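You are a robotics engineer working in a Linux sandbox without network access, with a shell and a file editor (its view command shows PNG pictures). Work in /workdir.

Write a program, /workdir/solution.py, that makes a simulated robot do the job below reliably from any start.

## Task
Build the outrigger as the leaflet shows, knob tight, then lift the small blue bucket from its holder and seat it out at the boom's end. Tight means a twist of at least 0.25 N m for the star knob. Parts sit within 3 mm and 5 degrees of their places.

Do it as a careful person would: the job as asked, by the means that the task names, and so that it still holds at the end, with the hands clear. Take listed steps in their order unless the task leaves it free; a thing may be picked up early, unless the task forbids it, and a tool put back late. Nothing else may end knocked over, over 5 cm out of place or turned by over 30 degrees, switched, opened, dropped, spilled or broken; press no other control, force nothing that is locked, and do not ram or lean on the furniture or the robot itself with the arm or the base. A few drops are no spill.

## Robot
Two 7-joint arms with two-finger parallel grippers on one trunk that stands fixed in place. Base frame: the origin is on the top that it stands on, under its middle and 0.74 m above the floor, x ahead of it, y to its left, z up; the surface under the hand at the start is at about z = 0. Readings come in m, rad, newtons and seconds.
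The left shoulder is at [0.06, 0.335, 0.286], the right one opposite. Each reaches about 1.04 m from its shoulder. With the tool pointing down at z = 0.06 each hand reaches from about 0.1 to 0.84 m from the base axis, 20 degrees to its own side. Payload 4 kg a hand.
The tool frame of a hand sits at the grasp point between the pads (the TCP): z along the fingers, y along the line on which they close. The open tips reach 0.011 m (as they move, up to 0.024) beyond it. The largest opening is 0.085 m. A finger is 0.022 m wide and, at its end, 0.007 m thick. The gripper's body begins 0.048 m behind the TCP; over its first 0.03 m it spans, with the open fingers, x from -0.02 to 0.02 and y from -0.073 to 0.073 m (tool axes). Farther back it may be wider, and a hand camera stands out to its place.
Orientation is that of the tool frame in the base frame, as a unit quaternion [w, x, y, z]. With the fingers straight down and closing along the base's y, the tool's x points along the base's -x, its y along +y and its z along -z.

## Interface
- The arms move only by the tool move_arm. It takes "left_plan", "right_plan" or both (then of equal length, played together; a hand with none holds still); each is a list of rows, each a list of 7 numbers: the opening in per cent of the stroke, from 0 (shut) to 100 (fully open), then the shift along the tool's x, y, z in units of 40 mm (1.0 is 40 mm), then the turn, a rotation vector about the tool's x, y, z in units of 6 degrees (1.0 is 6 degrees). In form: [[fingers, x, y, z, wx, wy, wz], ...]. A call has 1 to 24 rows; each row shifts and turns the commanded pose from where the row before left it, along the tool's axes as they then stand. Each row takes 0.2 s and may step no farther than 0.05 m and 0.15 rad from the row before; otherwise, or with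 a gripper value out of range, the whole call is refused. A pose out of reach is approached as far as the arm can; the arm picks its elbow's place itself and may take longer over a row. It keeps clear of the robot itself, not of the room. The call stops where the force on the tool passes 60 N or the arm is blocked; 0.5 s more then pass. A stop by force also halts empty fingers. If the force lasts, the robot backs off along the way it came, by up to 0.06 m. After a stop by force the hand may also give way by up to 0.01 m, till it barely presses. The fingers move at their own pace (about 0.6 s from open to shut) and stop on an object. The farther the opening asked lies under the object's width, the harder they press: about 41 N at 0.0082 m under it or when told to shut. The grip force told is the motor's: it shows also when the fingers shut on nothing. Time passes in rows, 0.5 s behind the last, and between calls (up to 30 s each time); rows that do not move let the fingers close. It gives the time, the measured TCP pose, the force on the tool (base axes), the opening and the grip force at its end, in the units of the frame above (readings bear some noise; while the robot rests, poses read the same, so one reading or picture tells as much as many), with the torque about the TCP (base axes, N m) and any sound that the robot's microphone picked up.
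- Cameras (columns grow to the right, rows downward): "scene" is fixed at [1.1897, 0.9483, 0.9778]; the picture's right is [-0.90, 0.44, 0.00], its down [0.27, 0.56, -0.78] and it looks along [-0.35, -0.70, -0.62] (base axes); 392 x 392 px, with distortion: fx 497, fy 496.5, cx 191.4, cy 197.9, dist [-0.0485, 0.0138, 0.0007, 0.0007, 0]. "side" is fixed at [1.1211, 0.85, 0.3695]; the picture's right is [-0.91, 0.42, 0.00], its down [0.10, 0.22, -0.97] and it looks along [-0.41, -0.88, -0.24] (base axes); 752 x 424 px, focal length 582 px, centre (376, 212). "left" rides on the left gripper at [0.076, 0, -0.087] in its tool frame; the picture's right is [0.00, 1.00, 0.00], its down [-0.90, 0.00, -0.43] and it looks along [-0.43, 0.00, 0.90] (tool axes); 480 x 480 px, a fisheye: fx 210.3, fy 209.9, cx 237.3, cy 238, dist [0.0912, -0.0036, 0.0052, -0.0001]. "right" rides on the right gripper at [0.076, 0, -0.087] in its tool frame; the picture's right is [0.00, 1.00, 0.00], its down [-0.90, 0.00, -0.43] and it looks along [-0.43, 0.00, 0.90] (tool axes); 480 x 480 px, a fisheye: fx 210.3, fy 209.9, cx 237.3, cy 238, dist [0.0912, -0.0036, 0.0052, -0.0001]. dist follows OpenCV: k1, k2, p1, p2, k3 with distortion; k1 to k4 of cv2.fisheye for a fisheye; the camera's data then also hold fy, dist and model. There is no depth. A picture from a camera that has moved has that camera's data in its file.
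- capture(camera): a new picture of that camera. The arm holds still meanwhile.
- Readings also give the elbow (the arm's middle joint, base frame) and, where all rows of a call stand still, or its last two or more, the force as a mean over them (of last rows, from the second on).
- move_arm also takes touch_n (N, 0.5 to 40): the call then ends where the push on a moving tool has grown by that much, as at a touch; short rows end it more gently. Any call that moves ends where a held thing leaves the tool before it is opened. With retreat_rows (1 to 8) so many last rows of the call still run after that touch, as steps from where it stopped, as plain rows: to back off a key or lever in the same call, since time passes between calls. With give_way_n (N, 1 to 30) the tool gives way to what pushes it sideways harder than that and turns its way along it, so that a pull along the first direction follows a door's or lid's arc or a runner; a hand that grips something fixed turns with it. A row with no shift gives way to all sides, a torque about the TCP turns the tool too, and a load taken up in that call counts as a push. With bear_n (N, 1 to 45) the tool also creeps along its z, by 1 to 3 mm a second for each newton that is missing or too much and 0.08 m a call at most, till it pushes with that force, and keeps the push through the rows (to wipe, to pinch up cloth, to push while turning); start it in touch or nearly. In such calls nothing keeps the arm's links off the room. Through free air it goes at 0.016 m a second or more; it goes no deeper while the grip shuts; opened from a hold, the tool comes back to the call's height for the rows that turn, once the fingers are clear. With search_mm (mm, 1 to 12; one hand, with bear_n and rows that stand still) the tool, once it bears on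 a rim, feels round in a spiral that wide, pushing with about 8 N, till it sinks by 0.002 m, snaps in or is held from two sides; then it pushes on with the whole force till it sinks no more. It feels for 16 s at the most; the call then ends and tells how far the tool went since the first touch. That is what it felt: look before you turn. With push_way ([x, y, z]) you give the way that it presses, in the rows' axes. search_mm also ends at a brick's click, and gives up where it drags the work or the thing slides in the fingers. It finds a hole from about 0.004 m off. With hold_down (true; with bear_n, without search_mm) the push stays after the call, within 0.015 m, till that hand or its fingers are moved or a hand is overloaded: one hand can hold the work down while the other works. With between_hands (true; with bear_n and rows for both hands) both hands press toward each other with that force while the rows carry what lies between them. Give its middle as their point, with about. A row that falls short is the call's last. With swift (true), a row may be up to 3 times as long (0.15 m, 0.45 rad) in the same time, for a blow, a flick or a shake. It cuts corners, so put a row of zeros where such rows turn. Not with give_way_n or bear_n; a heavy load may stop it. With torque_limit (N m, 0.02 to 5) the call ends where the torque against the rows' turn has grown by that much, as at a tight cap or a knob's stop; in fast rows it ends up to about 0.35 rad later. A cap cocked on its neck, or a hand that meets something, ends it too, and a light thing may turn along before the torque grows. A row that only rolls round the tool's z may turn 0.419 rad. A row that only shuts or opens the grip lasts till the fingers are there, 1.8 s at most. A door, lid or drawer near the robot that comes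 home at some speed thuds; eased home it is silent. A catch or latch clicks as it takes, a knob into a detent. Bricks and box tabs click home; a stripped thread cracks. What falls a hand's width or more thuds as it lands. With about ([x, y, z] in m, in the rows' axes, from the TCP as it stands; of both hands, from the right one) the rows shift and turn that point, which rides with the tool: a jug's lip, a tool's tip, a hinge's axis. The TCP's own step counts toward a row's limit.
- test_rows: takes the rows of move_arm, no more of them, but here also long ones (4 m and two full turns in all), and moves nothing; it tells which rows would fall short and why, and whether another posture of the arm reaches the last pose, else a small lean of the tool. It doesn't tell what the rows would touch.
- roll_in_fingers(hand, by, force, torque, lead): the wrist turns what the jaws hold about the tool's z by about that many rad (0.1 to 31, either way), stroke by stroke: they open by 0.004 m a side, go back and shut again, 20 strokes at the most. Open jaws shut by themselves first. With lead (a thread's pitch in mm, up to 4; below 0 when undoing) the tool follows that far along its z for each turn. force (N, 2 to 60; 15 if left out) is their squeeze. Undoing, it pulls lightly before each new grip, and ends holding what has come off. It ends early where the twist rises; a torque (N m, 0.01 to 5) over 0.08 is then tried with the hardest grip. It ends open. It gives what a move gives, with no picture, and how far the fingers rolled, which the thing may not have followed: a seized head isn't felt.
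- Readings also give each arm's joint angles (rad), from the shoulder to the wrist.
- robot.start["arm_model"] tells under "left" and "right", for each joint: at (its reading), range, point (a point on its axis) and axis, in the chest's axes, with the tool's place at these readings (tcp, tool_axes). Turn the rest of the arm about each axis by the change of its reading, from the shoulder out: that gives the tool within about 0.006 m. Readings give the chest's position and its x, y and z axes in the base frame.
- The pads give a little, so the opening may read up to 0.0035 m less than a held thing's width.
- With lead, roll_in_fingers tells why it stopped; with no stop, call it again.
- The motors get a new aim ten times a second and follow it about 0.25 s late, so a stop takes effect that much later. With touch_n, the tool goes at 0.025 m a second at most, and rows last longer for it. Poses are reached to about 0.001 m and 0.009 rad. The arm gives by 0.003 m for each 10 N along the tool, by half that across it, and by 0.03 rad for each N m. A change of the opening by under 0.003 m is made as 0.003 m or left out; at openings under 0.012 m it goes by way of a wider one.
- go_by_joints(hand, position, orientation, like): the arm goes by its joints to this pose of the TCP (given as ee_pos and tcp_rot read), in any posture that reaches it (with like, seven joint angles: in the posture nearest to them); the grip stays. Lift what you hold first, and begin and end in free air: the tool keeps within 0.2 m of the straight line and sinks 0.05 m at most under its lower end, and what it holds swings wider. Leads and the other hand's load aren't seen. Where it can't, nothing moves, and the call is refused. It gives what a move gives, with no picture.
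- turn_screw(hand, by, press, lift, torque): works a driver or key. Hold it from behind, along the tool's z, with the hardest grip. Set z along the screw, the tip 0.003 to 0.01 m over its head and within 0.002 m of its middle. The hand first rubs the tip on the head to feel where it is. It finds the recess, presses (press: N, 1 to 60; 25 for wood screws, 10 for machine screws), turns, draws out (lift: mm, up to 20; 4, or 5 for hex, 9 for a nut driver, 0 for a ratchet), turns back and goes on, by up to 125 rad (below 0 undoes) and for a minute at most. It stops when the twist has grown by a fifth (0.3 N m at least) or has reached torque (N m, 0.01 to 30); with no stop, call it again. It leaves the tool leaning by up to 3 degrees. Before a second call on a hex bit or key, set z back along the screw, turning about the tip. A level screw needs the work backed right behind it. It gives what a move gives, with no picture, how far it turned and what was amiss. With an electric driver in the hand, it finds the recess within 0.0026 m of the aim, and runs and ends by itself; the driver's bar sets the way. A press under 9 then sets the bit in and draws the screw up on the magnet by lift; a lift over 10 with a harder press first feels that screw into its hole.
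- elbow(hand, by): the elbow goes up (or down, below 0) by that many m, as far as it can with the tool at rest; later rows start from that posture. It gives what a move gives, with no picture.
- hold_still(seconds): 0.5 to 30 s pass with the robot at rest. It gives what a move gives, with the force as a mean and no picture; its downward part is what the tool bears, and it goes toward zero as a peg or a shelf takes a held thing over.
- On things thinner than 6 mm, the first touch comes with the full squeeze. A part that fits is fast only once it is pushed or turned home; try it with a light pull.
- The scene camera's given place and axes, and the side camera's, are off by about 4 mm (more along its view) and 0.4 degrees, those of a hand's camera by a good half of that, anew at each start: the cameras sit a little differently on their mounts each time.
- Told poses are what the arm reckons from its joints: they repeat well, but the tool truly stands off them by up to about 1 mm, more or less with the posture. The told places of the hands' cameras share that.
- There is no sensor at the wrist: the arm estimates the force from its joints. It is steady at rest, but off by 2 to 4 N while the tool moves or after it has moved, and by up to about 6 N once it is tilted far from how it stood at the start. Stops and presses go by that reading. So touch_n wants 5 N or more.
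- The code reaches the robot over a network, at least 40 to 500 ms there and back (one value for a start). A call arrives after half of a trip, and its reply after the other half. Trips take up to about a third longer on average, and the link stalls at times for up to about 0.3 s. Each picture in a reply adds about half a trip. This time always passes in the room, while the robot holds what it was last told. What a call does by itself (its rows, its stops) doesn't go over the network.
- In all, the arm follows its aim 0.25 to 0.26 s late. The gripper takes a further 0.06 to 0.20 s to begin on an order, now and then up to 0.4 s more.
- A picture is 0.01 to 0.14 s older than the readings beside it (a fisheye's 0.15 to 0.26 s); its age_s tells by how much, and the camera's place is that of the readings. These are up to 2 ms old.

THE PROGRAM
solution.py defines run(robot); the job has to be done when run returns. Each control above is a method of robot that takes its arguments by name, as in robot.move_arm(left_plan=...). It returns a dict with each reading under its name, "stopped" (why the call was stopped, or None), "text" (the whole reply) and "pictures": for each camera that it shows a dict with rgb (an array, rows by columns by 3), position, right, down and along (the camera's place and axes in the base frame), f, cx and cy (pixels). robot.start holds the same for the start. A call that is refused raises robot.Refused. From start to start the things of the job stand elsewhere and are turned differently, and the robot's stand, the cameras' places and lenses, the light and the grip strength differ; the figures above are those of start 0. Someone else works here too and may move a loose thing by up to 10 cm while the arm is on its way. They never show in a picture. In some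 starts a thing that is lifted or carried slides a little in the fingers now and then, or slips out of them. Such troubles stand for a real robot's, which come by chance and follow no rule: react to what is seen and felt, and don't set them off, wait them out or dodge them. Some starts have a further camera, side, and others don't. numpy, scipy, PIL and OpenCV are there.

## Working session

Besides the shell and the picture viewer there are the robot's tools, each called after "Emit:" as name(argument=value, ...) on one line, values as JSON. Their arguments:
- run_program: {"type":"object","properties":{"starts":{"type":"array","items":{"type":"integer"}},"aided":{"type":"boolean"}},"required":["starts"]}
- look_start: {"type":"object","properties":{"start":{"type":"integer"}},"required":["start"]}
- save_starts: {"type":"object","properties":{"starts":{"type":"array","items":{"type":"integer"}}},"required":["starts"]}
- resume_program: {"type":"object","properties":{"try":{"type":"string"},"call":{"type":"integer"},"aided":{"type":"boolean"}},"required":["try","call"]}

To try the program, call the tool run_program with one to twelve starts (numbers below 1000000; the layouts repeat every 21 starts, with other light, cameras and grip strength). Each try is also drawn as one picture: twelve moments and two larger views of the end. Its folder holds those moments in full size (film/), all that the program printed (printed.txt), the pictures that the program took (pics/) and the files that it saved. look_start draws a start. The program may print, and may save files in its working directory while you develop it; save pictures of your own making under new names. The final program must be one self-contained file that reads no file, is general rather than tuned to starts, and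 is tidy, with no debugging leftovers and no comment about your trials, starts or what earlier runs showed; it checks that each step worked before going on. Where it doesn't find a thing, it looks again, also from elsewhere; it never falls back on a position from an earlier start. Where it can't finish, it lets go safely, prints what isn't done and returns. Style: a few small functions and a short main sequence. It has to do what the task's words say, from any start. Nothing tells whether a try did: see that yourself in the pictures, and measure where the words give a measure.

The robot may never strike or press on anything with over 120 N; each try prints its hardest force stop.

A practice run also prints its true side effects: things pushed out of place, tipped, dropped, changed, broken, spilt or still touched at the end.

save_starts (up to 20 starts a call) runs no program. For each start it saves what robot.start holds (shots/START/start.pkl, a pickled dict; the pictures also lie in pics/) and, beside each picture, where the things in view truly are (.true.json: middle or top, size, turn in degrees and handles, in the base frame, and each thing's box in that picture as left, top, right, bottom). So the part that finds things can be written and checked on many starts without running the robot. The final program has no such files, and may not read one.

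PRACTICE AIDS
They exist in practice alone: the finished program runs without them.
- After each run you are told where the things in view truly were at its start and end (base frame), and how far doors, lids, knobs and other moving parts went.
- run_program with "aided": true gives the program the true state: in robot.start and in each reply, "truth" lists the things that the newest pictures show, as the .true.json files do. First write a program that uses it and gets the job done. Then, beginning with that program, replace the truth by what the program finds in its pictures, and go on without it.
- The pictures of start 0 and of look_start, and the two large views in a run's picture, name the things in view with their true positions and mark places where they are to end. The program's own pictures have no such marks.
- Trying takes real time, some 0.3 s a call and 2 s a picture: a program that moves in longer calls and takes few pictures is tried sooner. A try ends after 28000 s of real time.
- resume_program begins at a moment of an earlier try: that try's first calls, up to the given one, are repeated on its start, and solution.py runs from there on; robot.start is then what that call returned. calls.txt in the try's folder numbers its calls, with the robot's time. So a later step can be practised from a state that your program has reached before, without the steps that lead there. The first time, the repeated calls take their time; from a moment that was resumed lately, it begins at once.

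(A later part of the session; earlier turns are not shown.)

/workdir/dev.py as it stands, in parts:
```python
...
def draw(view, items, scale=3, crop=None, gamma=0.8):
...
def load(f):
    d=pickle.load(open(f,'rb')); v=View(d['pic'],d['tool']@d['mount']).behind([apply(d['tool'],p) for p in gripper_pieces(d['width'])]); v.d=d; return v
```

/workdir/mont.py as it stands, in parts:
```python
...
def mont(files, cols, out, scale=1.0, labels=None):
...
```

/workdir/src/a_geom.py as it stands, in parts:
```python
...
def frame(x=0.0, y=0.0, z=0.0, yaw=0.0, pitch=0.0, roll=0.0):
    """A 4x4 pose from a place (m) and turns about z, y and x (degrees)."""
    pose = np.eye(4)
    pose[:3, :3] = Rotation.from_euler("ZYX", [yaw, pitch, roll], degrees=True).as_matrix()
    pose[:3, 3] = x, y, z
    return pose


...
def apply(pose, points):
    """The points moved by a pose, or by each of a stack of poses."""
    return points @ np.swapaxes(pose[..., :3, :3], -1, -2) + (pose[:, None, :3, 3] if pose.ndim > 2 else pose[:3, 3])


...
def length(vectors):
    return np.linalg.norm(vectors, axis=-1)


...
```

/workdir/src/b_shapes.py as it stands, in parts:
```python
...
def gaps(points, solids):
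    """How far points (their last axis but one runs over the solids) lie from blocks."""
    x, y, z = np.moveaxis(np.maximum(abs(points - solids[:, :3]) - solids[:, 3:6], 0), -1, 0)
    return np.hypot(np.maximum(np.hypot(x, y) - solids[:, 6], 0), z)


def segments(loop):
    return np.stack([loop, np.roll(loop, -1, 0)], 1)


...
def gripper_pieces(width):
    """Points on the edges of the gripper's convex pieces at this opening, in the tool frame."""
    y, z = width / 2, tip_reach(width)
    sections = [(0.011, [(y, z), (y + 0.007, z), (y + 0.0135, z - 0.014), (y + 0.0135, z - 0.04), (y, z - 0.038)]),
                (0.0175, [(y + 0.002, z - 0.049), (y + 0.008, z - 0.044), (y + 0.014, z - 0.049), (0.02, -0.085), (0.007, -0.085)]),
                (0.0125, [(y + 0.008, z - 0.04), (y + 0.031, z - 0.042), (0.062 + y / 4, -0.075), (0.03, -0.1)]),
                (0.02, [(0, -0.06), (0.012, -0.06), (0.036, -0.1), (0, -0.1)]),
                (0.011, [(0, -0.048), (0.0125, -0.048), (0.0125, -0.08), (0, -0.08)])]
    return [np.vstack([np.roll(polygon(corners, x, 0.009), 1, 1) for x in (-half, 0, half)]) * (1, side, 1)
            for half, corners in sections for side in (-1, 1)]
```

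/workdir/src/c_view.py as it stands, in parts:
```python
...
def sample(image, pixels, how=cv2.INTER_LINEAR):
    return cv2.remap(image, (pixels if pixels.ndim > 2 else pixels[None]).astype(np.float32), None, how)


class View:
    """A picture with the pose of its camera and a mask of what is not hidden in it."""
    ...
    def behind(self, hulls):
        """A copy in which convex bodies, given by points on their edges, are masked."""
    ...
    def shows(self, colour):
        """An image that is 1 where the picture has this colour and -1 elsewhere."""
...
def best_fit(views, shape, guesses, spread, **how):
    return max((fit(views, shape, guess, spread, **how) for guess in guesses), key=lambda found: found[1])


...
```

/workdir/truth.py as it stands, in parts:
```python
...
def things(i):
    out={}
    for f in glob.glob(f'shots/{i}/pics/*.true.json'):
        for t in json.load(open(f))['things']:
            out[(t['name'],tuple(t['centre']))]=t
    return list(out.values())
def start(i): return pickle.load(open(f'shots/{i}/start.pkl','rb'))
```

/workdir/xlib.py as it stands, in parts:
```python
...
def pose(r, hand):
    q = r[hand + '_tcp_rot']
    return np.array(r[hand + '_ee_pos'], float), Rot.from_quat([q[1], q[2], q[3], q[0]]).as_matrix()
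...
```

```bash
cd /workdir && cat src/c_view.py dev.py truth.py t10.py xarm.py
```

```text
# ---------------------------------------------------------------- pictures

# Colours as logarithms of green, red / green and blue / green, each less that of the table top.
TONES = [("table", 0, 0, 0), ("table", -0.55, 0.02, -0.02), ("table", 0.1, -0.08, 0.1), ("floor", 0, -0.17, 0.03),
         ("dark", -0.4, -0.25, 0.27), ("dark", -1.2, -0.1, 0.13), ("pale", 0.4, -0.25, 0.27), ("pale", 0.8, -0.22, 0.2),
         ("red", -0.7, 0.8, 0.18), ("red", -0.2, 0.4, 0.2), ("orange", 0.1, 0.38, -0.33), ("orange", -0.5, 0.5, -0.4),
         ("blue", 0, -0.8, 0.57), ("yellow", 0.55, -0.1, -0.55), ("wood", 0.52, -0.1, 0)]


def table_tone(tones):
    """The table top's tone: the reddest of the browns that are common in a picture."""
    browns = tones[(abs(tones - (4.5, 0.26, -0.3)) < (1.0, 0.17, 0.22)).all(1)]
    if len(browns) < 100:
        return np.array([4.5, 0.27, -0.3])
    tone = np.median(browns[browns[:, 1] >= np.percentile(browns[:, 1], 85)], 0)
    for _ in range(6):
        tone = np.average(browns, 0, np.exp(-length((browns - tone) / (0.6, 0.04, 0.06)) ** 2))
    return tone


def sample(image, pixels, how=cv2.INTER_LINEAR):
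    return cv2.remap(image, (pixels if pixels.ndim > 2 else pixels[None]).astype(np.float32), None, how)


class View:
    """A picture with the pose of its camera and a mask of what is not hidden in it."""

    def __init__(self, picture, pose=None):
        self.picture, self.pose, self.labels = picture, pose, None
        self.rgb = cv2.GaussianBlur(picture["rgb"].astype(np.float32), (0, 0), 0.6)
        if pose is None:
            self.pose = np.eye(4)
            self.pose[:3] = np.array([picture[key] for key in ("right", "down", "along", "position")]).T
        rows, columns = np.indices(self.rgb.shape[:2])
        lens = 258 if picture.get("model") == "fisheye" else np.inf
        self.clear = np.float32(np.hypot(columns - picture["cx"], rows - picture["cy"]) < lens)

    def pixels(self, points):
        picture = self.picture
        x, y, z = np.moveaxis(apply(inv(self.pose), points), -1, 0)
        off = np.hypot(x, y) + 1e-9
        angle = np.arctan2(off, z)
        k = picture.get("dist", np.zeros(4))
        if picture.get("model") == "fisheye":
            radius = angle * np.polyval([*k[::-1], 1], np.minimum(angle, 1.5) ** 2)
        else:
            slope = np.tan(np.minimum(angle, 0.9))
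            radius = slope * np.polyval([k[1], k[0], 1], slope ** 2)
        return np.stack([picture["f"] * x / off * radius + picture["cx"] - 0.5,
                         picture.get("fy", picture["f"]) * y / off * radius + picture["cy"] - 0.5], -1)

    def behind(self, hulls):
        """A copy in which convex bodies, given by points on their edges, are masked."""
        view = copy.copy(self)
        view.clear = self.clear.copy()
        for points in hulls:
            hull = cv2.convexHull(self.pixels(points).round().astype(np.int32))
            cv2.fillConvexPoly(view.clear, hull, 0)
            cv2.polylines(view.clear, [hull], True, 0, 2)
        return view

    def shows(self, colour):
        """An image that is 1 where the picture has this colour and -1 elsewhere."""
        if self.labels is None:
            red, green, blue = np.moveaxis(np.log(self.rgb + 2), -1, 0)
            tones = np.dstack([green, red - green, blue - green])
            tones -= table_tone(tones[self.clear > 0][::7])
            self.labels = np.argmin([((tones - np.float32(tone[1:])) ** 2) @ np.float32([0.09, 1, 1]) for tone in TONES], 0)
        return np.float32([1 if tone[0] == colour else -1 for tone in TONES])[self.labels]


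def edge_offsets(view, where, outward, tint, reach):
    """How many pixels outward of each point the picture's edge lies, and how clear it is (0 to 1)."""
    steps = np.arange(-reach - 1, reach + 1.1, 0.25)
    line = where[:, None] + steps[:, None] * outward[:, None]
    across = outward[:, None, ::-1] * (1, -1)
    colours = sum(sample(view.rgb, line + k * across, cv2.INTER_CUBIC) for k in (-1, 0, 1)) / 3
    change = colours[:, :-4] - colours[:, 4:]
    strength = np.where(tint.any(1)[:, None], (change * tint[:, None]).sum(2), length(change))
    before, here, after = strength[:, :-2], strength[:, 1:-1], strength[:, 2:]
    peaks = np.where((here >= before) & (here > after), here, 0)
    best = np.arange(len(where)), np.argmax(np.minimum(peaks, 60) * np.exp(-(steps[3:-3] / reach) ** 2), 1)
    fine = 0.125 * (before - after)[best] / np.minimum((before - 2 * here + after)[best], -1e-3)
    return steps[3:-3][best[1]] + fine.clip(-0.25, 0.25), ((peaks[best] - 3) / 12).clip(0, 1)


def edge_rows(view, shape, pose, reach):
    """A row for each bit of a shape's outline in view: its offset, its clarity, its slopes by the pose."""
    lines, tint = shape.outline(apply(inv(pose), view.pose[:3, 3]))
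    ends = view.pixels(apply(pose, lines))
    shown = sample(view.clear, ends.mean(1))[0] > 0.99
    if not shown.any():
        return np.zeros((0, 8))
    lines, tint, ends = lines[shown], tint[shown], ends[shown]
    where, outward = ends.mean(1), unit(ends[:, 1] - ends[:, 0])[:, ::-1] * (-1, 1)
    moved = [view.pixels(apply(pose @ nudge(1e-5 * axis), lines)).mean(1) for axis in np.eye(6)]
    return np.column_stack([*edge_offsets(view, where, outward, tint, reach), ((moved - where) * outward).sum(2).T / 1e-5])


def fit(views, shape, pose, spread, reaches=(6, 4, 2.5, 1.5)):
    """Lays a shape's edges on those of pictures, from a pose known to within spread (m, rad).

    Gives the pose and the share of the outline in view that was found there."""
    step, spread = np.zeros(6), np.array(spread, float)
    for reach in reaches:
        rows = np.vstack([edge_rows(view, shape, pose @ nudge(step), reach) for view in views])
        if len(rows) < 15:
            return pose, 0.0
        offset, clarity, slopes, change = rows[:, 0], rows[:, 1], rows[:, 2:], np.zeros(6)
        for tolerance in np.array([1, 0.5, 0.3, 0.2, 0.2]) * reach:
            weight = 4 * clarity / (1 + ((offset - slopes @ change) / tolerance) ** 2)
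            change = np.linalg.solve(slopes.T @ (slopes * weight[:, None]) + np.diag(spread ** -2),
                                     slopes.T @ (weight * offset) - step / spread ** 2)
        step += change
    return pose @ nudge(step), np.mean((clarity > 0.1) & (abs(offset - slopes @ change) < 0.7))


def best_fit(views, shape, guesses, spread, **how):
    return max((fit(views, shape, guess, spread, **how) for guess in guesses), key=lambda found: found[1])


def camera_mount(picture):
    """Where a hand's camera truly sits in the tool frame, from the open jaws in its picture."""
    guesses = [inv(CAMERA_MOUNT @ frame(z=z)) for z in (-0.004, 0, 0.004)]
    tool, share = best_fit([View(picture, np.eye(4))], Jaws(), guesses, [0.003] * 6, reaches=(9, 6, 4, 2.5, 1.5))
    return inv(tool) if share > 0.5 else CAMERA_MOUNT
import pickle, sys, time, glob, os, collections
for f in sorted(glob.glob('/workdir/src/[a-z]_*.py')): exec(compile(open(f).read(), f, 'exec'))
np.set_printoptions(precision=2,suppress=True,linewidth=200)
sys.path.insert(0,'/workdir')
from mont import mont
def draw(view, items, scale=3, crop=None, gamma=0.8):
    im=(255*(view.picture['rgb'][...,::-1]/255.)**gamma).astype(np.uint8)
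    im=im.copy(); edge=cv2.morphologyEx((view.clear>0).astype(np.uint8),cv2.MORPH_GRADIENT,np.ones((2,2)))>0
    im[edge]=(im[edge]*0.5+[100,0,100]).astype(np.uint8)
    im=cv2.resize(im,None,fx=scale,fy=scale,interpolation=cv2.INTER_CUBIC)
    for shape,pose in items:
        if isinstance(shape,str): shape=SHAPES[shape]
        pts=shape.outline(apply(inv(pose),view.pose[:3,3]))[0].mean(1) if shape.edges else shape.skin
        for p in view.pixels(apply(pose,pts)):
            cv2.circle(im,tuple(np.round(((p+.5)*scale-.5)*8).clip(-1e5,1e5).astype(int).tolist()),8 if scale>1 else 2,(0,255,0),-1,cv2.LINE_AA,3)
    if crop: im=im[crop[1]*scale:crop[3]*scale,crop[0]*scale:crop[2]*scale]
    return im
def mm(d): return np.r_[d[:3]*1000,np.degrees(d[3:])]
def P(T): return mm(difference(np.eye(4),T))
def load(f):
    d=pickle.load(open(f,'rb')); v=View(d['pic'],d['tool']@d['mount']).behind([apply(d['tool'],p) for p in gripper_pieces(d['width'])]); v.d=d; return v
import json, glob, pickle, numpy as np
def things(i):
    out={}
    for f in glob.glob(f'shots/{i}/pics/*.true.json'):
        for t in json.load(open(f))['things']:
            out[(t['name'],tuple(t['centre']))]=t
    return list(out.values())
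def start(i): return pickle.load(open(f'shots/{i}/start.pkl','rb'))
from dev import *
from truth import *
import collections
MN=pickle.load(open('mounts.pkl','rb'))
def toolof(r,side):
    w,x,y,z=r[side+'_tcp_rot']; T=np.eye(4); T[:3,:3]=Rotation.from_quat([x,y,z,w]).as_matrix(); T[:3,3]=r[side+'_ee_pos']; return T
def views(i):
    s=start(i); out={}
    for k,p in s['pictures'].items():
        if k in('left','right'):
            T=toolof(s,k); v=View(p,T@MN[str(i),k]); v.hide_gripper(T,0.085)
        else: v=View(p)
        out[k]=v
    return out
if __name__=='__main__':
  from mont import mont
  ims=[]
  g=np.stack(np.meshgrid(np.arange(-.3,1.0,.004),np.arange(-1,.7,.004),[0.],indexing='ij'),-1)[::-1,::-1,0]
  for i in (1,2,6,9,10,14,8):
    for k,v in views(i).items():
        px=v.pixels(g); im=sample(v.rgb,px)*(sample(v.clear,px)>0.99)[...,None]
        ims.append(im[...,::-1].astype(np.uint8))
  mont(ims,4,'v/a.png',0.85)
import sys; sys.path.insert(0,'/workdir')
from dev import *
import os, json
def log(*a):
    with open('log.txt','a') as f: print(*a,file=f)
ROW=np.r_[[0.04]*3,[np.radians(6)]*3]
DOWN=frame(yaw=180,roll=180)
def between(a,b,share):
    return a@nudge(difference(a,b)*share)
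class XArm:
    def __init__(s,robot,side,opening=100):
        s.robot,s.side,s.opening=robot,side,opening
        s.note(robot.start); s.n=0
        f=f'/workdir/mounts.pkl'; D=pickle.load(open(f,'rb')) if os.path.exists(f) else {}
        no=os.getcwd().split('start')[-1]
        if (no,side) not in D: D[no,side]=camera_mount(robot.start['pictures'][side])[0]; pickle.dump(D,open(f,'wb'))
        s.mount=D[no,side]
    def note(s,r):
        s.r=r; w,x,y,z=r[s.side+'_tcp_rot']; s.tool=np.eye(4); s.tool[:3,:3]=Rotation.from_quat([x,y,z,w]).as_matrix(); s.tool[:3,3]=r[s.side+'_ee_pos']
        s.width=r[s.side+'_gripper_width']; s.force=np.array(r[s.side+'_force']); return r
    def say(s,tag=''):
        r=s.r; log(tag,'|',P(s.tool@inv(DOWN)),'w',s.width,'F',s.force,'M',r[s.side+'_moment'],'t',r['t'],'stop',r['stopped'],'q',r[s.side+'_joint angles'])
        extra=[l for l in r['text'].split('\n') if not l.startswith(('left','right','t:','chest'))]
        if extra: log('    TEXT',extra)
    def rows(s,rows,**how):
        return s.note(s.robot.move_arm(**{s.side+'_plan':[[float(x) for x in r] for r in rows]},**how))
    def go(s,target,step=0.04,tag='go',**how):
        d=difference(s.tool,target); n=int(max(1,np.ceil(length(d[:3])/step),np.ceil(length(d[3:])/0.13)))
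        poses=[between(s.tool,target,k/n) for k in range(1,n+1)]
        for k in range(0,n,24):
            ps=poses[k:k+24]
            s.rows([[s.opening,*(difference(a,b)/ROW)] for a,b in zip([s.tool]+ps,ps)],**how)
            if s.r['stopped']: break
        s.say(tag+' err '+str(mm(difference(target,s.tool))))
    def settle(s,target,n=3):
        for k in range(n):
            d=difference(s.tool,target)
            if length(d[:3])<0.0005 and length(d[3:])<0.005: break
            s.go(target,tag=' settle')
    def grip(s,g):
        s.opening=g; s.rows([[g,0,0,0,0,0,0]]); s.say(f'grip {g} gf {s.r[s.side+"_grip_force"]}')
    def look(s,tag=''):
        r=s.robot.capture(camera=s.side); pic=r['pictures'][s.side]
        v=View(pic,s.tool@s.mount); v.hide_gripper(s.tool,s.width); s.truth=r.get('truth')
        pickle.dump(dict(pic=pic,tool=s.tool,mount=s.mount,width=s.width,tag=tag,truth=s.truth),open(f'shot_{s.side}{s.n:02d}_{tag}.pkl','wb')); s.n+=1
        return v
def load(f):
    d=pickle.load(open(f,'rb')); v=View(d['pic'],d['tool']@d['mount']); v.hide_gripper(d['tool'],d['width']); v.d=d; return v
FLAT=[.004,.004,.0003,1e-3,1e-3,.05]; FREE=[.002]*3+[.03]*3
def hide(v,name,pose):
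    for solid in SHAPES[name].solids: v.hide(apply(pose,np.vstack(solid)))
def lift(T,z): return frame(z=z)@T
def show(v,items,name): cv2.imwrite(name+'.png',draw(v,[(SHAPES[n],T) for n,T in items],2))
PLATE0=frame(.6048,-.2197,0,90.05)
def tool(part,x=0,z=0,yaw=180,y=0,pitch=0,roll=0): return part@frame(x,y,z,yaw)@DOWN@frame(pitch=pitch,roll=roll)
def pick(a,name,pose,grasp,opening,up=0.09,look=0.05,squeeze=0,over=0.16):
    a.go(lift(a.tool,max(0,over-a.tool[2,3]))); a.opening=opening
    g=pose@grasp; a.go(lift(g,over-g[2,3])); a.go(g@frame(z=-look)); v=a.look(name)
    pose,q=fit(v,SHAPES[name],pose,FLAT); log(name,P(pose),q); show(v,[(name,pose)],name+'_table')
    g=pose@grasp; a.go(g@frame(z=-0.02)); a.go(g,touch_n=10); f0=a.force
    a.grip(squeeze); held=inv(a.tool)@pose
    a.go(lift(a.tool,up)); log('weight',f0-a.force)
    return inhand(a,name,held,'_held')
def inhand(a,name,held,tag):
    v=a.look(name+tag); T,q=fit(v,SHAPES[name],a.tool@held,FREE); log('in hand',name,mm(difference(a.tool@held,T)),q); show(v,[(name,T)],name+tag); return inv(a.tool)@T
def seat_it(a,name,held,seat,entry,over=0.012,search=True,bear=10):
    goal=lift(seat,entry+over)@inv(held); a.go(lift(goal,max(0,a.tool[2,3]-goal[2,3]))); a.go(goal)
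    held=inhand(a,name,held,'_hover'); a.go(lift(seat,entry+0.005)@inv(held))
    a.go(lift(seat,-0.003)@inv(held),step=0.01,touch_n=8,tag='insert'); log(name,'rel seat',mm(difference(seat,a.tool@held)))
    for k in range(2):
        if search and difference(seat,a.tool@held)[2]>0.003:
            a.rows([[a.opening,0,0,0,0,0,0]]*3,bear_n=bear,search_mm=4); a.say('search'); log(name,'rel seat',mm(difference(seat,a.tool@held)))
    return inhand(a,name,held,'_in')
```

```bash
cd /workdir && cat mont.py ls_truth.py; ls start0/pics shots/0 shots/0/pics; python3 -c "
from truth import *
for t in things(0): print(t)
s=start(0); print(s.keys()); print(s['arm_model']['right']); print(s['text'][:1500])
"
```

```text
import sys, cv2, numpy as np
def mont(files, cols, out, scale=1.0, labels=None):
    ims=[cv2.imread(f) if isinstance(f,str) else f for f in files]
    h=max(i.shape[0] for i in ims); w=max(i.shape[1] for i in ims)
    rows=(len(ims)+cols-1)//cols
    M=np.zeros((rows*h,cols*w,3),np.uint8)
    for k,i in enumerate(ims):
        i=i.copy()
        if i.ndim==2: i=cv2.cvtColor(i,cv2.COLOR_GRAY2BGR)
        if labels: cv2.putText(i,str(labels[k]),(5,18),0,0.6,(0,255,255),2)
        M[k//cols*h:k//cols*h+i.shape[0],k%cols*w:k%cols*w+i.shape[1]]=i
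    if scale!=1: M=cv2.resize(M,None,fx=scale,fy=scale,interpolation=cv2.INTER_CUBIC if scale>1 else cv2.INTER_AREA)
    cv2.imwrite(out,M)
from truth import *
import sys
for i in map(int,sys.argv[1:]):
    print('--',i)
    for t in things(i):
        print({k:v for k,v in t.items() if k not in ('box',)})
shots/0:
pics
start.pkl

shots/0/pics:
000_left.json
000_left.png
000_left.true.json
000_right.json
000_right.png
000_right.true.json
000_scene.json
000_scene.png
000_scene.true.json
000_side.json
000_side.png
000_side.true.json

start0/pics:
000_left.json
000_left.png
000_right.json
000_right.png
000_scene.json
000_scene.png
000_side.json
000_side.png
{'name': 'riser block', 'centre': [0.528, -0.121, 0.016], 'size': [0.19, 0.036, 0.032], 'yaw': 89.0, 'tilt': 0, 'foot_top_z': [0.0, 0.032], 'box': [81, 216, 155, 237]}
{'name': 'boom', 'centre': [0.755, -0.159, 0.013], 'size': [0.31, 0.034, 0.025], 'yaw': 93.0, 'tilt': 0, 'foot_top_z': [0.0, 0.025], 'box': [83, 285, 176, 305]}
{'name': 'carrier cross', 'centre': [0.529, 0.314, 0.024], 'size': [0.17, 0.17, 0.048], 'yaw': -159.0, 'tilt': 0, 'foot_top_z': [0.0, 0.048], 'box': [262, 190, 334, 262]}
{'name': 'small bucket', 'centre': [0.596, -0.473, 0.082], 'size': [0.162, 0.159, 0.136], 'yaw': 93.0, 'tilt': 0, 'foot_top_z': [0.014, 0.15], 'box': [-20, 231, 48, 300]}
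{'name': 'guide sleeve', 'centre': [0.854, -0.022, 0.029], 'size': [0.016, 0.015, 0.058], 'yaw': -43.0, 'tilt': 0, 'foot_top_z': [0.0, 0.058], 'box': [167, 318, 179, 336]}
{'name': 'guide sleeve', 'centre': [0.843, 0.149, 0.029], 'size': [0.016, 0.015, 0.058], 'yaw': -10.0, 'tilt': 0, 'foot_top_z': [0.0, 0.058], 'box': [225, 318, 232, 336]}
{'name': 'guide sleeve', 'centre': [0.691, 0.119, 0.029], 'size': [0.016, 0.015, 0.058], 'yaw': -63.0, 'tilt': 0, 'foot_top_z': [0.0, 0.058], 'box': [210, 278, 220, 297]}
{'name': 'guide sleeve', 'centre': [0.708, 0.253, 0.029], 'size': [0.016, 0.015, 0.058], 'yaw': -96.0, 'tilt': 0, 'foot_top_z': [0.0, 0.058], 'box': [263, 282, 271, 301]}
{'name': 'star knob', 'centre': [0.773, -0.427, 0.009], 'size': [0.04, 0.04, 0.018], 'yaw': -78.0, 'tilt': 0, 'foot_top_z': [0.0, 0.018], 'box': [56, 287, 68, 299]}
{'name': 'outrigger leaflet', 'centre': [0.356, -0.217, 0.133], 'size': [0.42, 0.193, 0.265], 'yaw': 99.0, 'tilt': 0, 'foot_top_z': [0.0, 0.265], 'box': [-30, 54, 174, 218]}
{'name': 'small bucket handle', 'centre': [0.65, -0.47, 0.109], 'handles': [[0.682, -0.469, 0.094]], 'moves': 'turns', 'axis': [0.04, -1.0, 0.0], 'pivot': [0.596, -0.473, 0.134], 'now': -25.0, 'shut_open': [-25.0, 205.0], 'box': [17, 266, 33, 287]}
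{'name': 'small bucket holder', 'centre': [0.596, -0.473, 0.03], 'size': [0.17, 0.17, 0.059], 'yaw': 93.0, 'tilt': 0, 'foot_top_z': [0.0, 0.059], 'box': [5, 219, 62, 277]}
{'name': 'calculator', 'centre': [0.31, 0.35, 0.01], 'size': [0.1, 0.145, 0.02], 'yaw': 104.0, 'tilt': 0, 'foot_top_z': [0.0, 0.02], 'box': [291, 85, 352, 170]}
dict_keys(['stopped', 'text', 't', 'left_ee_pos', 'left_tcp_rot', 'left_force', 'left_moment', 'left_gripper_width', 'left_grip_force', 'left_joint angles', 'left_elbow', 'right_ee_pos', 'right_tcp_rot', 'right_force', 'right_moment', 'right_gripper_width', 'right_grip_force', 'right_joint angles', 'right_elbow', 'chest position', 'chest axes', 'pictures', 'arm_model'])
{'at': [-0.35814, 0.53948, -1.02276, 1.41424, 0.45815, 1.43867, 2.48413], 'range': [[-3.05433, 3.05433], [-2.19911, 2.19911], [-3.05433, 3.05433], [0.03491, 2.53073], [-3.05433, 3.05433], [-2.04204, 2.04204], [-3.05433, 3.05433]], 'point': [[0.06, -0.33, -0.1283], [0.0581, -0.335, 0.0], [0.1571, -0.3789, 0.1805], [0.2551, -0.412, 0.3638], [0.4153, -0.2808, 0.3394], [0.4982, -0.2164, 0.3256], [0.4983, -0.2161, 0.1581]], 'axis': [[0.0, 0.0, 1.0], [0.3505, 0.9365, 0.0], [-0.4811, 0.1801, -0.858], [-0.5033, 0.7446, 0.4385], [-0.784, -0.6068, 0.1306], [-0.6121, 0.7908, -0.0001], [-0.0009, -0.0006, 1.0]], 'slides': [False, False, False, False, False, False, False], 'tcp': [0.4984, -0.2161, 0.0161], 'tool_axes': [[-1.0, -0.0013, -0.0009], [-0.0013, 1.0, 0.0006], [0.0009, 0.0006, -1.0]]}
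t: 0.0
left_ee_pos: [0.4241, 0.1785, 0.3707]
left_tcp_rot: [0.0, -0.001, 1.0, 0.0]
left_force: [0.0, 0.0, 0.0]
left_moment: [0.0, 0.0, 0.0]
left_gripper_width: 0.0853
left_grip_force: 0.1
left_joint angles: [0.009, 0.229, -0.499, 1.422, 0.108, 1.518, 2.637]
left_elbow: [0.152, 0.335, 0.6961]
right_ee_pos: [0.4985, -0.2162, 0.3019]
right_tcp_rot: [0.001, -0.001, 1.0, 0.0]
right_force: [0.0, 0.0, 0.0]
right_moment: [0.0, 0.0, 0.0]
right_gripper_width: 0.0853
right_grip_force: 0.1
right_joint angles: [-0.358, 0.539, -1.023, 1.414, 0.459, 1.438, 2.484]
right_elbow: [0.2551, -0.4121, 0.65]
chest position: [-0.0002, 0.0001, 0.2858]
chest axes: [[1.0, 0.0, 0.0], [0.0, 1.0, 0.0], [0.0, 0.0, 1.0]]
```

View /workdir/start0/pics/000_side.png

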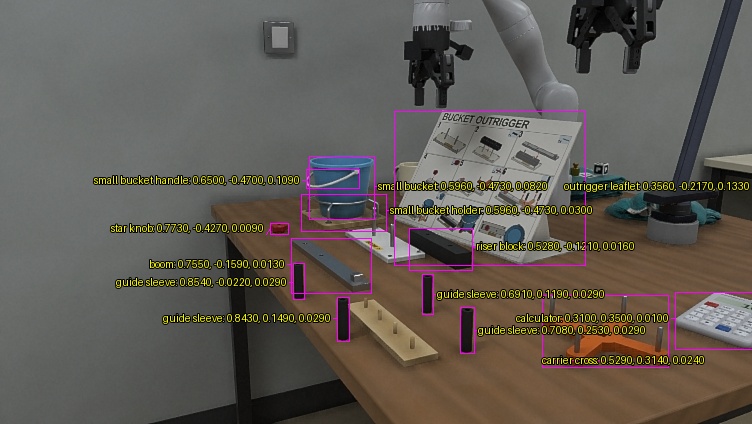

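```bash
cd /workdir && python3 -c "
from truth import *
import collections
C=collections.defaultdict(list)
known=('riser block','boom','carrier cross','small bucket','guide sleeve','star knob','outrigger leaflet','small bucket handle','small bucket holder')
for i in range(21):
    out=[]
    for t in things(i):
        if t['name'] not in known: out.append((t['name'],t['centre'][:2],t.get('size')))
    print(i,out)
"; cat t9.py | head -60; ls old old/*
```

```text
0 [('calculator', [0.31, 0.35], [0.1, 0.145, 0.02])]
1 [('peg strip', [0.368, 0.311], [0.2, 0.05, 0.026])]
2 [('peg strip', [0.344, 0.336], [0.2, 0.05, 0.026])]
3 [('calculator', [0.31, 0.35], [0.1, 0.145, 0.02]), ('peg strip', [0.773, 0.102], [0.2, 0.05, 0.026])]
4 [('peg strip', [0.368, 0.311], [0.2, 0.05, 0.026])]
5 []
6 [('calculator', [0.31, 0.35], [0.1, 0.145, 0.02]), ('peg strip', [0.771, 0.167], [0.2, 0.05, 0.026])]
7 [('calculator', [0.31, 0.35], [0.1, 0.145, 0.02])]
8 [('calculator', [0.467, -0.042], [0.1, 0.145, 0.02])]
9 [('peg strip', [0.368, 0.311], [0.2, 0.05, 0.026])]
10 [('peg strip', [0.66, -0.38], [0.2, 0.05, 0.026])]
11 [('peg strip', [0.368, 0.311], [0.2, 0.05, 0.026])]
12 [('peg strip', [0.368, 0.311], [0.2, 0.05, 0.026])]
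13 [('calculator', [0.31, 0.35], [0.1, 0.145, 0.02])]
14 [('peg strip', [0.368, 0.311], [0.2, 0.05, 0.026])]
15 []
16 [('peg strip', [0.368, 0.311], [0.2, 0.05, 0.026])]
17 [('calculator', [0.31, 0.35], [0.1, 0.145, 0.02])]
18 [('calculator', [0.31, 0.35], [0.1, 0.145, 0.02]), ('peg strip', [0.78, 0.16], [0.2, 0.05, 0.026])]
19 [('peg strip', [0.297, 0.311], [0.2, 0.05, 0.026])]
20 [('calculator', [0.31, 0.35], [0.1, 0.145, 0.02]), ('peg strip', [0.78, 0.16], [0.2, 0.05, 0.026])]
from truth import *
for i in range(21):
    T=things(i); row=[]
    for n in ('riser block','boom','star knob','carrier cross','small bucket'):
        for t in T:
            if t['name']==n:
                c=np.array(t['centre']); y=np.radians(t['yaw']); u=np.array([np.cos(y),np.sin(y)])
                ds=[c[:2]-np.array([.06,s*.335]) for s in (1,-1)]
                row.append(f"{n[:6]} "+'/'.join(f"{np.hypot(*d):.2f}" for d in ds)+(f" perp {min(abs(u[0]*d[1]-u[1]*d[0]) for d in ds):.2f}" if n in('riser block','boom') else ''))
    row.append('sl '+' '.join(f"{min(np.hypot(t['centre'][0]-.06,t['centre'][1]-s*.335) for s in (1,-1)):.2f}" for t in T if t['name']=='guide sleeve'))
    print(i,' | '.join(row))
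old:
src1

old/src1:
a_geom.py
b_shapes.py
c_view.py
```

```bash
cd /workdir && python3 - <<'E'
import re
s=open('src/b_shapes.py').read()
s=s.replace("(y + 0.031, z - 0.042), (0.062 + y / 4, -0.075)","(y + 0.035, z - 0.042), (0.064 + y / 4, -0.075)")
s=s.replace("(0.0175, [(y + 0.002, z - 0.049), (y + 0.008, z - 0.044), (y + 0.014, z - 0.049), (0.02, -0.085), (0.007, -0.085)])","(0.0175, [(y, z - 0.049), (y + 0.006, z - 0.043), (y + 0.014, z - 0.049), (0.02, -0.085), (0.005, -0.085)])")
s=s.replace("(0.02, [(0, -0.06), (0.012, -0.06), (0.036, -0.1), (0, -0.1)])","(0.02, [(0, -0.06), (0.016, -0.06), (0.045, -0.08), (0.045, -0.1), (0, -0.1)])")
open('src/b_shapes.py','w').write(s)
E
cat > t10.py <<'E'
from dev import *
from truth import *
MN=pickle.load(open('/workdir/mounts.pkl','rb'))
def toolof(r,side):
    w,x,y,z=r[side+'_tcp_rot']; T=np.eye(4); T[:3,:3]=Rotation.from_quat([x,y,z,w]).as_matrix(); T[:3,3]=r[side+'_ee_pos']; return T
def views(i):
    s=start(i); out={}
    for k,p in s['pictures'].items():
        if k in('left','right'):
            T=toolof(s,k); v=View(p,T@MN[str(i),k]).behind([apply(T,q) for q in gripper_pieces(0.085)])
        else: v=View(p)
        out[k]=v
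    return out
PAL=dict(table=(40,70,110),floor=(60,110,60),dark=(20,20,20),pale=(255,255,255),red=(0,0,255),orange=(0,140,255),blue=(255,120,0),yellow=(0,255,255),wood=(150,200,220))
def labels(v):
    v.shows('table'); return (np.uint8([PAL[t[0]] for t in TONES])[v.labels]*(0.3+0.7*v.clear[...,None])).astype(np.uint8)
if __name__=='__main__':
  ims=[]
  for i in map(int,sys.argv[1:]):
    for k,v in views(i).items():
        if k=='side': continue
        ims+=[v.picture['rgb'][...,::-1],labels(v)]
  mont(ims,6,'v/a.png',0.68)
E
python3 t10.py 1 5 10 8
```

```text
(no output)
```

View /workdir/v/a.png

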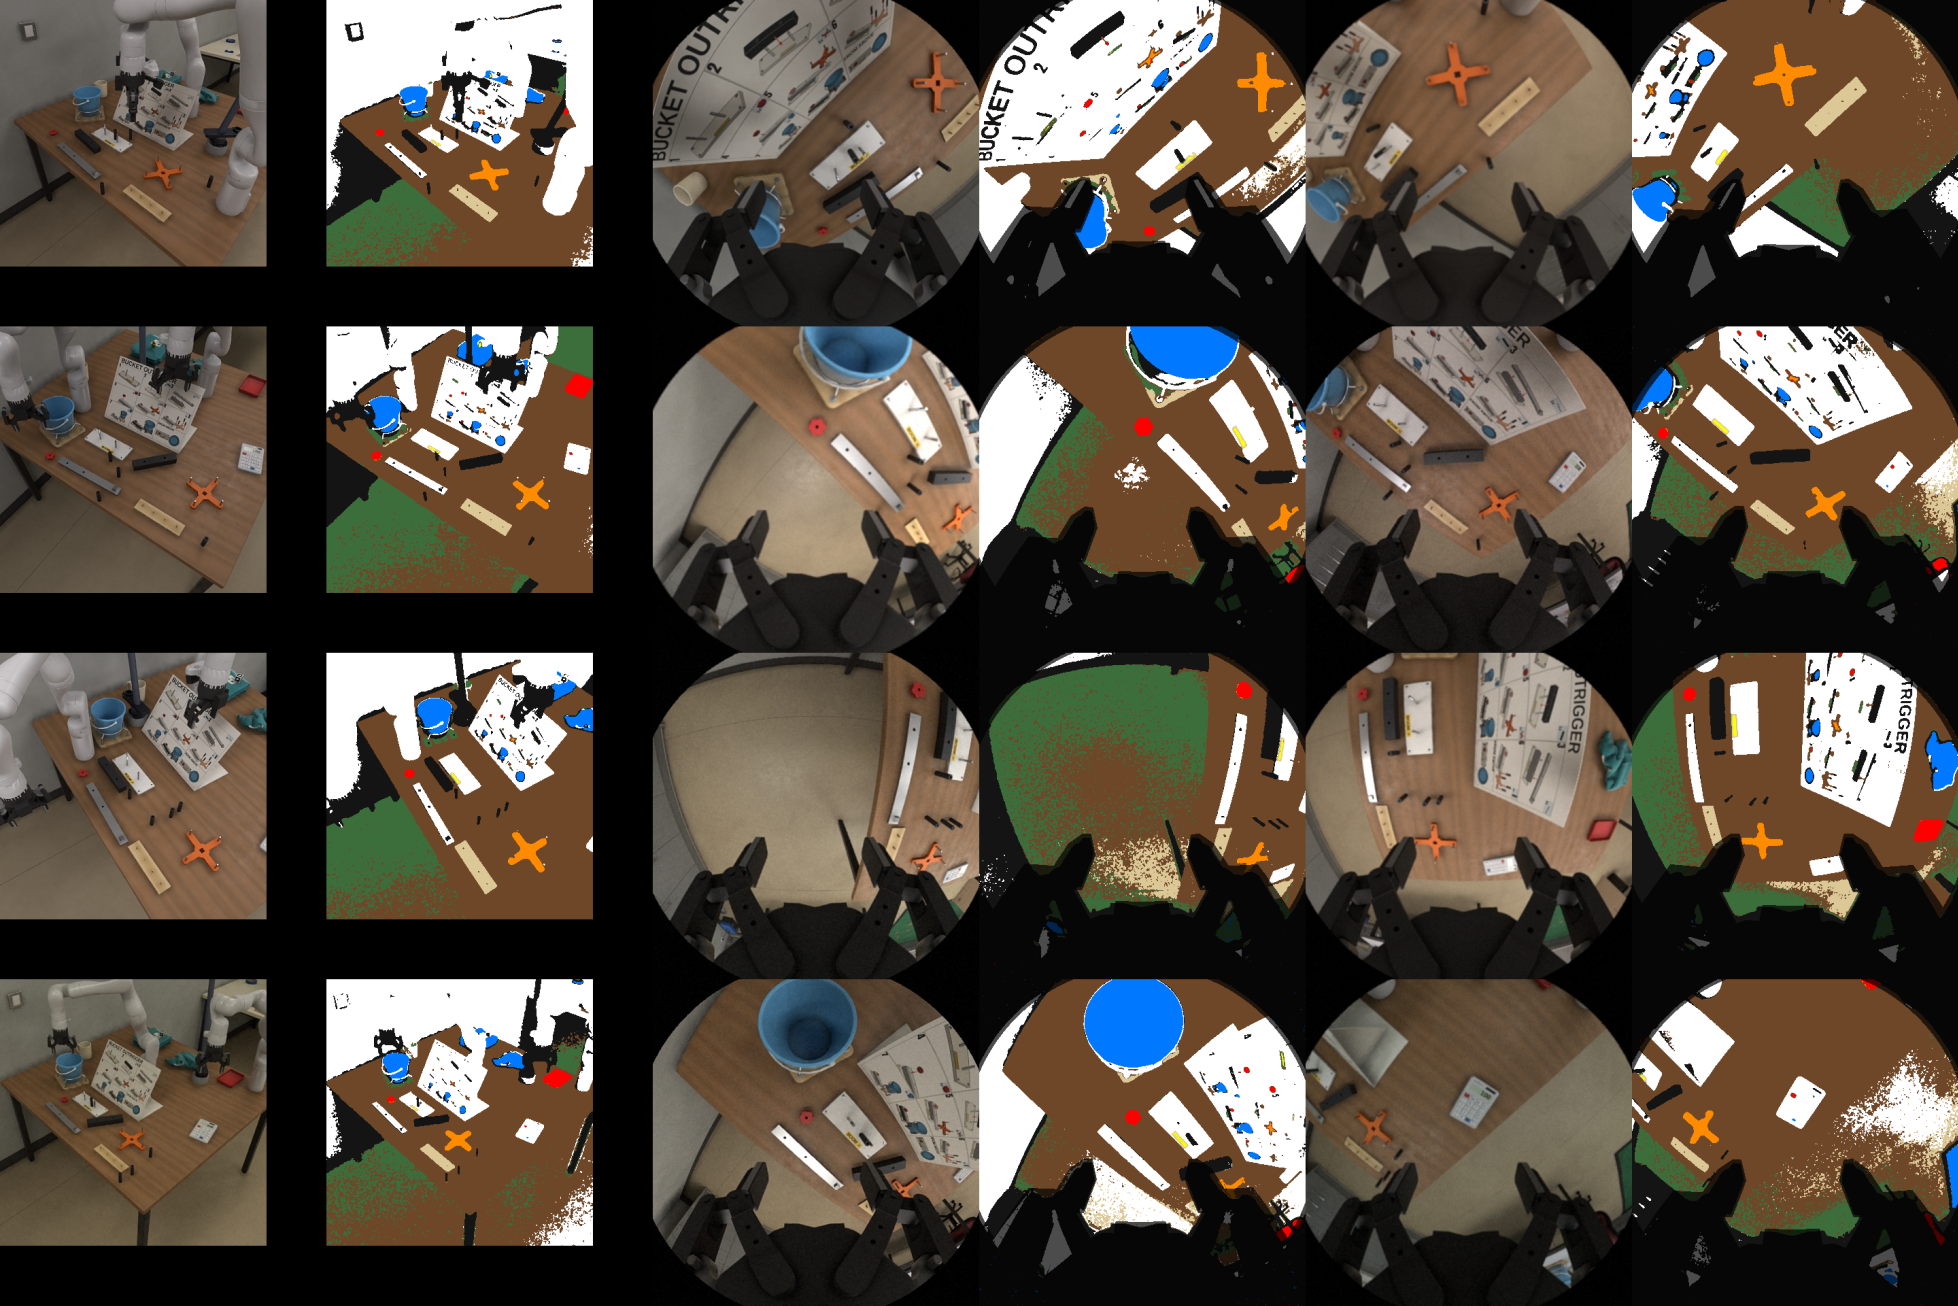

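```bash
cd /workdir && python3 - <<'E'
s=open('src/c_view.py').read()
s=s.replace('''    def shows(self, colour):
        """An image that is 1 where the picture has this colour and -1 elsewhere."""''','''    def shows(self, colours):
        """An image that is 1 where the picture has one of these colours and -1 elsewhere."""''')
s=s.replace("1 if tone[0] == colour else -1","1 if tone[0] in colours else -1")
open('src/c_view.py','w').write(s)
E
cat > src/d_find.py <<'E'
# ---------------------------------------------------------------- finding things

CELL = 0.004
LYING = frame(-0.029, 0, 0.0079, pitch=90)
# How things look from afar: their colours, the heights at which to slice them, the turns (degrees) to try.
LOOKS = {"plate": ("pale yellow", [0.0119], range(0, 180, 5)),
         "leaflet": ("pale", [0.04, 0.09, 0.145, 0.2, 0.25], range(0, 360, 4)),
         "bucket": ("blue", [0.1, 0.135], [0]),
         "strip": ("wood", [0.0099], range(0, 180, 5)),
         "cross": ("orange red", [0.01], range(0, 90, 6)),
         "knob": ("red", [0.012], [0]),
         "boom": ("pale dark", [0.01], range(0, 180, 3)),
         "riser": ("dark", [0.01, 0.028], range(0, 180, 5)),
         "sleeve": ("dark", [0.015, 0.03, 0.05], [0]),
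         "lying sleeve": ("dark", [0.008], range(0, 180, 12))}


def grid(centre, span):
    steps = CELL * np.arange(-round(span / CELL), round(span / CELL) + 1)
    return np.stack(np.meshgrid(centre[0] + steps, centre[1] + steps, [0.0], indexing="ij"), -1)[:, :, 0]


def evidence(views, points, colours):
    """From 1 to -1: whether the pictures show these colours at the points. Near pictures count more."""
    total, weights = 0, 1e4
    for view in views:
        pixels = view.pixels(points)
        weight = sample(view.clear, pixels) * (view.picture["f"] / length(points - view.pose[:3, 3])) ** 2
        total, weights = total + weight * sample(view.shows(colours), pixels), weights + weight
    return np.float32(total / weights)


def stencil(shape, z, yaw):
    """Weights that are positive inside a slice of a shape and negative just round it."""
    cells = apply(frame(z=z, yaw=-yaw), grid((0, 0), length(shape.skin[:, :2]).max() + 0.02))
    gap = gaps(cells[:, :, None], shape.solids).min(2)
    inside, around = gap == 0, (gap > 0.004) & (gap < 0.016)
    return np.float32(inside / inside.sum() - around / around.sum()) / 2


def likely_places(views, name, centre, span, count=8):
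    """The poses on the table where a thing's colours fit best, each with a score up to 1."""
    colours, heights, yaws = LOOKS[name]
    cells = grid(centre, span)
    layers = [evidence(views, cells + z * UP, colours) for z in heights]
    scores = np.array([np.mean([cv2.filter2D(layer, -1, stencil(SHAPES[name], z, yaw), borderType=cv2.BORDER_CONSTANT)
                                for z, layer in zip(heights, layers)], 0) for yaw in yaws])
    best, places = scores.max(0), []
    for _ in range(count):
        cell = np.unravel_index(best.argmax(), best.shape)
        places.append((frame(*cells[cell], yaws[scores[:, cell[0], cell[1]].argmax()]), best[cell]))
        best[length(cells - cells[cell]) < 0.018] = -1
    return places
E
cat > t12.py <<'E'
from t10 import *
for i in range(21):
    t0=time.time(); V=list(views(i).values())
    pl=likely_places(V,'plate',(.4,-.1),.65,4)
    out=[]
    for T,s in pl:
        F,q=best_fit(V,SHAPES['plate'],[T,T@frame(yaw=180)],[.004,.004,.0003,1e-3,1e-3,.05])
        out.append((P(F)[[0,1,5]].round().tolist(),round(float(s),2),round(float(q),2)))
    t1=time.time()
    lf=likely_places(V,'leaflet',pl[0][0][:2,3],.6,3)
    L=[t for t in things(i) if 'leaflet' in t['name']][0]
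    print(i,len(V),out,'\n    leaf',[(P(T)[[0,1,5]].round().tolist(),round(float(s),2)) for T,s in lf[:1]],L['centre'][:2],L['yaw'],round(t1-t0,1),round(time.time()-t1,1))
E
python3 t12.py
```

```text
0 4 [([606.0, -219.0, 90.0], 0.76, 0.74), ([606.0, -219.0, 90.0], 0.64, 0.74), ([606.0, -219.0, 90.0], 0.63, 0.74), ([606.0, -219.0, -90.0], 0.55, 0.61)] 
    leaf [([408.0, -180.0, 104.0], 0.22)] [0.356, -0.217] 99.0 1.3 6.5
1 4 [([511.0, -81.0, 135.0], 0.79, 0.55), ([521.0, -92.0, 135.0], 0.65, 0.51), ([511.0, -81.0, 135.0], 0.62, 0.55), ([521.0, -92.0, 135.0], 0.57, 0.51)] 
    leaf [([444.0, -396.0, 88.0], 0.27)] [0.295, -0.201] 136.0 1.3 6.6
2 4 [([513.0, -80.0, 135.0], 0.83, 0.43), ([513.0, -80.0, 135.0], 0.67, 0.44), ([520.0, -87.0, 135.0], 0.67, 0.4), ([485.0, -52.0, 135.0], 0.59, 0.24)] 
    leaf [([8.0, 344.0, -128.0], 0.3)] [0.331, -0.302] 120.0 1.2 6.5
3 4 [([604.0, -219.0, 90.0], 0.81, 0.67), ([604.0, -219.0, 90.0], 0.69, 0.67), ([604.0, -220.0, 90.0], 0.68, 0.67), ([604.0, -181.0, 90.0], 0.61, 0.41)] 
    leaf [([372.0, -280.0, 88.0], 0.3)] [0.34, -0.253] 88.0 1.2 6.3
4 4 [([513.0, -81.0, 135.0], 0.7, 0.65), ([513.0, -81.0, 135.0], 0.61, 0.65), ([9.0, -538.0, 79.0], 0.56, 0.23), ([5.0, -558.0, -101.0], 0.55, 0.24)] 
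    leaf [([-4.0, 292.0, -104.0], 0.37)] [0.271, -0.229] 128.0 1.1 6.2
5 4 [([344.0, -230.0, 45.0], 0.85, 0.44), ([344.0, -230.0, 45.0], 0.71, 0.44), ([344.0, -230.0, 45.0], 0.63, 0.42), ([371.0, -203.0, 45.0], 0.61, 0.3)] 
    leaf [([60.0, -136.0, -12.0], 0.26)] [0.236, -0.009] 46.0 1.2 6.1
6 4 [([606.0, -219.0, 90.0], 0.74, 0.62), ([25.0, 330.0, 27.0], 0.65, 0.38), ([606.0, -219.0, 90.0], 0.61, 0.62), ([606.0, -219.0, 90.0], 0.61, 0.63)] 
    leaf [([444.0, -192.0, 92.0], 0.33)] [0.408, -0.222] 89.0 1.2 6.2
7 4 [([604.0, -221.0, 90.0], 0.76, 0.62), ([604.0, -221.0, 90.0], 0.64, 0.62), ([604.0, -221.0, 90.0], 0.61, 0.62), ([604.0, -196.0, 90.0], 0.56, 0.39)] 
    leaf [([396.0, -196.0, 88.0], 0.28)] [0.339, -0.24] 82.0 1.1 6.1
8 4 [([273.0, -654.0, 45.0], 0.76, 0.61), ([273.0, -654.0, 45.0], 0.62, 0.61), ([270.0, -657.0, 45.0], 0.6, 0.5), ([23.0, 358.0, 148.0], 0.56, 0.25)] 
    leaf [([-120.0, -268.0, -176.0], 0.23)] [0.179, -0.456] 43.0 1.1 6.2
9 4 [([512.0, -82.0, 135.0], 0.81, 0.63), ([512.0, -82.0, 135.0], 0.65, 0.63), ([20.0, -487.0, -103.0], 0.64, 0.32), ([513.0, -82.0, 135.0], 0.63, 0.64)] 
    leaf [([-4.0, 268.0, -104.0], 0.38)] [0.326, -0.27] 136.0 1.0 5.9
10 4 [([281.0, -205.0, -0.0], 0.87, 0.82), ([281.0, -205.0, -0.0], 0.74, 0.81), ([276.0, -205.0, -0.0], 0.74, 0.75), ([326.0, -205.0, -0.0], 0.64, 0.5)] 
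    leaf [([-4.0, -356.0, -20.0], 0.27)] [0.29, 0.065] -2.0 1.2 6.2
11 4 [([510.0, -82.0, 135.0], 0.86, 0.46), ([521.0, -93.0, 135.0], 0.73, 0.4), ([501.0, -73.0, 135.0], 0.7, 0.39), ([521.0, -93.0, 135.0], 0.64, 0.39)] 
    leaf [([88.0, 268.0, 72.0], 0.3)] [0.315, -0.277] 140.0 1.1 6.2
12 4 [([513.0, -81.0, 135.0], 0.83, 0.72), ([513.0, -81.0, 135.0], 0.68, 0.72), ([505.0, -73.0, 135.0], 0.68, 0.65), ([520.0, -88.0, 135.0], 0.6, 0.61)] 
    leaf [([104.0, 300.0, 76.0], 0.34)] [0.257, -0.208] 137.0 1.2 6.2
13 4 [([605.0, -221.0, 90.0], 0.71, 0.59), ([605.0, -232.0, 90.0], 0.63, 0.53), ([605.0, -283.0, 90.0], 0.54, 0.33), ([605.0, -221.0, 90.0], 0.54, 0.59)] 
    leaf [([412.0, -196.0, 104.0], 0.36)] [0.385, -0.213] 103.0 1.2 6.4
14 4 [([513.0, -81.0, 135.0], 0.77, 0.59), ([513.0, -81.0, 135.0], 0.63, 0.59), ([513.0, -81.0, 135.0], 0.62, 0.6), ([535.0, -103.0, 135.0], 0.55, 0.37)] 
    leaf [([1012.0, -68.0, -88.0], 0.24)] [0.345, -0.263] 123.0 1.1 6.2
15 4 [([329.0, -156.0, 0.0], 0.82, 0.65), ([341.0, -156.0, 0.0], 0.66, 0.53), ([316.0, -156.0, 0.0], 0.61, 0.5), ([345.0, -156.0, 0.0], 0.58, 0.5)] 
    leaf [([132.0, -220.0, 88.0], 0.29)] [0.466, 0.098] 16.0 1.2 6.3
16 4 [([511.0, -81.0, 134.0], 0.74, 0.48), ([521.0, -92.0, 135.0], 0.61, 0.4), ([512.0, -81.0, 134.0], 0.61, 0.43), ([477.0, -47.0, 135.0], 0.54, 0.27)] 
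    leaf [([-32.0, -468.0, -108.0], 0.25)] [0.255, -0.158] 132.0 1.2 6.1
17 4 [([606.0, -220.0, 90.0], 0.78, 0.55), ([606.0, -220.0, 90.0], 0.72, 0.55), ([606.0, -220.0, 90.0], 0.64, 0.55), ([607.0, -200.0, 90.0], 0.62, 0.4)] 
    leaf [([388.0, -176.0, 108.0], 0.25)] [0.319, -0.247] 103.0 1.2 6.0
18 4 [([607.0, -220.0, 90.0], 0.7, 0.6), ([21.0, 325.0, -170.0], 0.68, 0.31), ([24.0, 325.0, 10.0], 0.63, 0.29), ([16.0, 323.0, 10.0], 0.6, 0.28)] 
    leaf [([440.0, -132.0, 84.0], 0.41)] [0.428, -0.144] 82.0 1.0 6.3
19 4 [([442.0, -82.0, 135.0], 0.88, 0.49), ([451.0, -91.0, 135.0], 0.72, 0.46), ([442.0, -82.0, 135.0], 0.7, 0.49), ([408.0, -48.0, 135.0], 0.62, 0.32)] 
    leaf [([16.0, 296.0, -84.0], 0.35)] [0.221, -0.192] 142.0 1.1 6.1
20 4 [([600.0, -222.0, 90.0], 0.78, 0.5), ([2.0, 331.0, 6.0], 0.69, 0.36), ([600.0, -222.0, 90.0], 0.64, 0.5), ([600.0, -207.0, 90.0], 0.64, 0.45)] 
    leaf [([212.0, 288.0, 4.0], 0.25)] [0.328, -0.224] 77.0 1.1 6.3
```

```bash
cd /workdir && cat > t13.py <<'E'
from t10 import *
ims=[]
for i,k in ((0,'side'),(8,'side'),(10,'side'),(15,'side'),(0,'right'),(5,'left'),(15,'left'),(19,'right')):
    V=views(i); 
    if k not in V: k='scene'
    L=[t for t in things(i) if 'leaflet' in t['name']][0]
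    T=frame(*L['centre'][:2],0,L['yaw'])
    class F: 
        edges=1
        def outline(s,e):
            l=segments(np.vstack([np.linspace(a,b,30) for a,b in zip(C,np.roll(C,-1,0))])); return l,None
    C=np.array([(-.21,-.0965,0),(.21,-.0965,0),(.21,.066,.265),(-.21,.066,.265)])
    im=draw(V[k],[(F(),T)],1,gamma=.6)
    ims.append(im)
mont(ims,2,'v/a.png',1)
E
python3 t13.py
```

```text
(no output)
```

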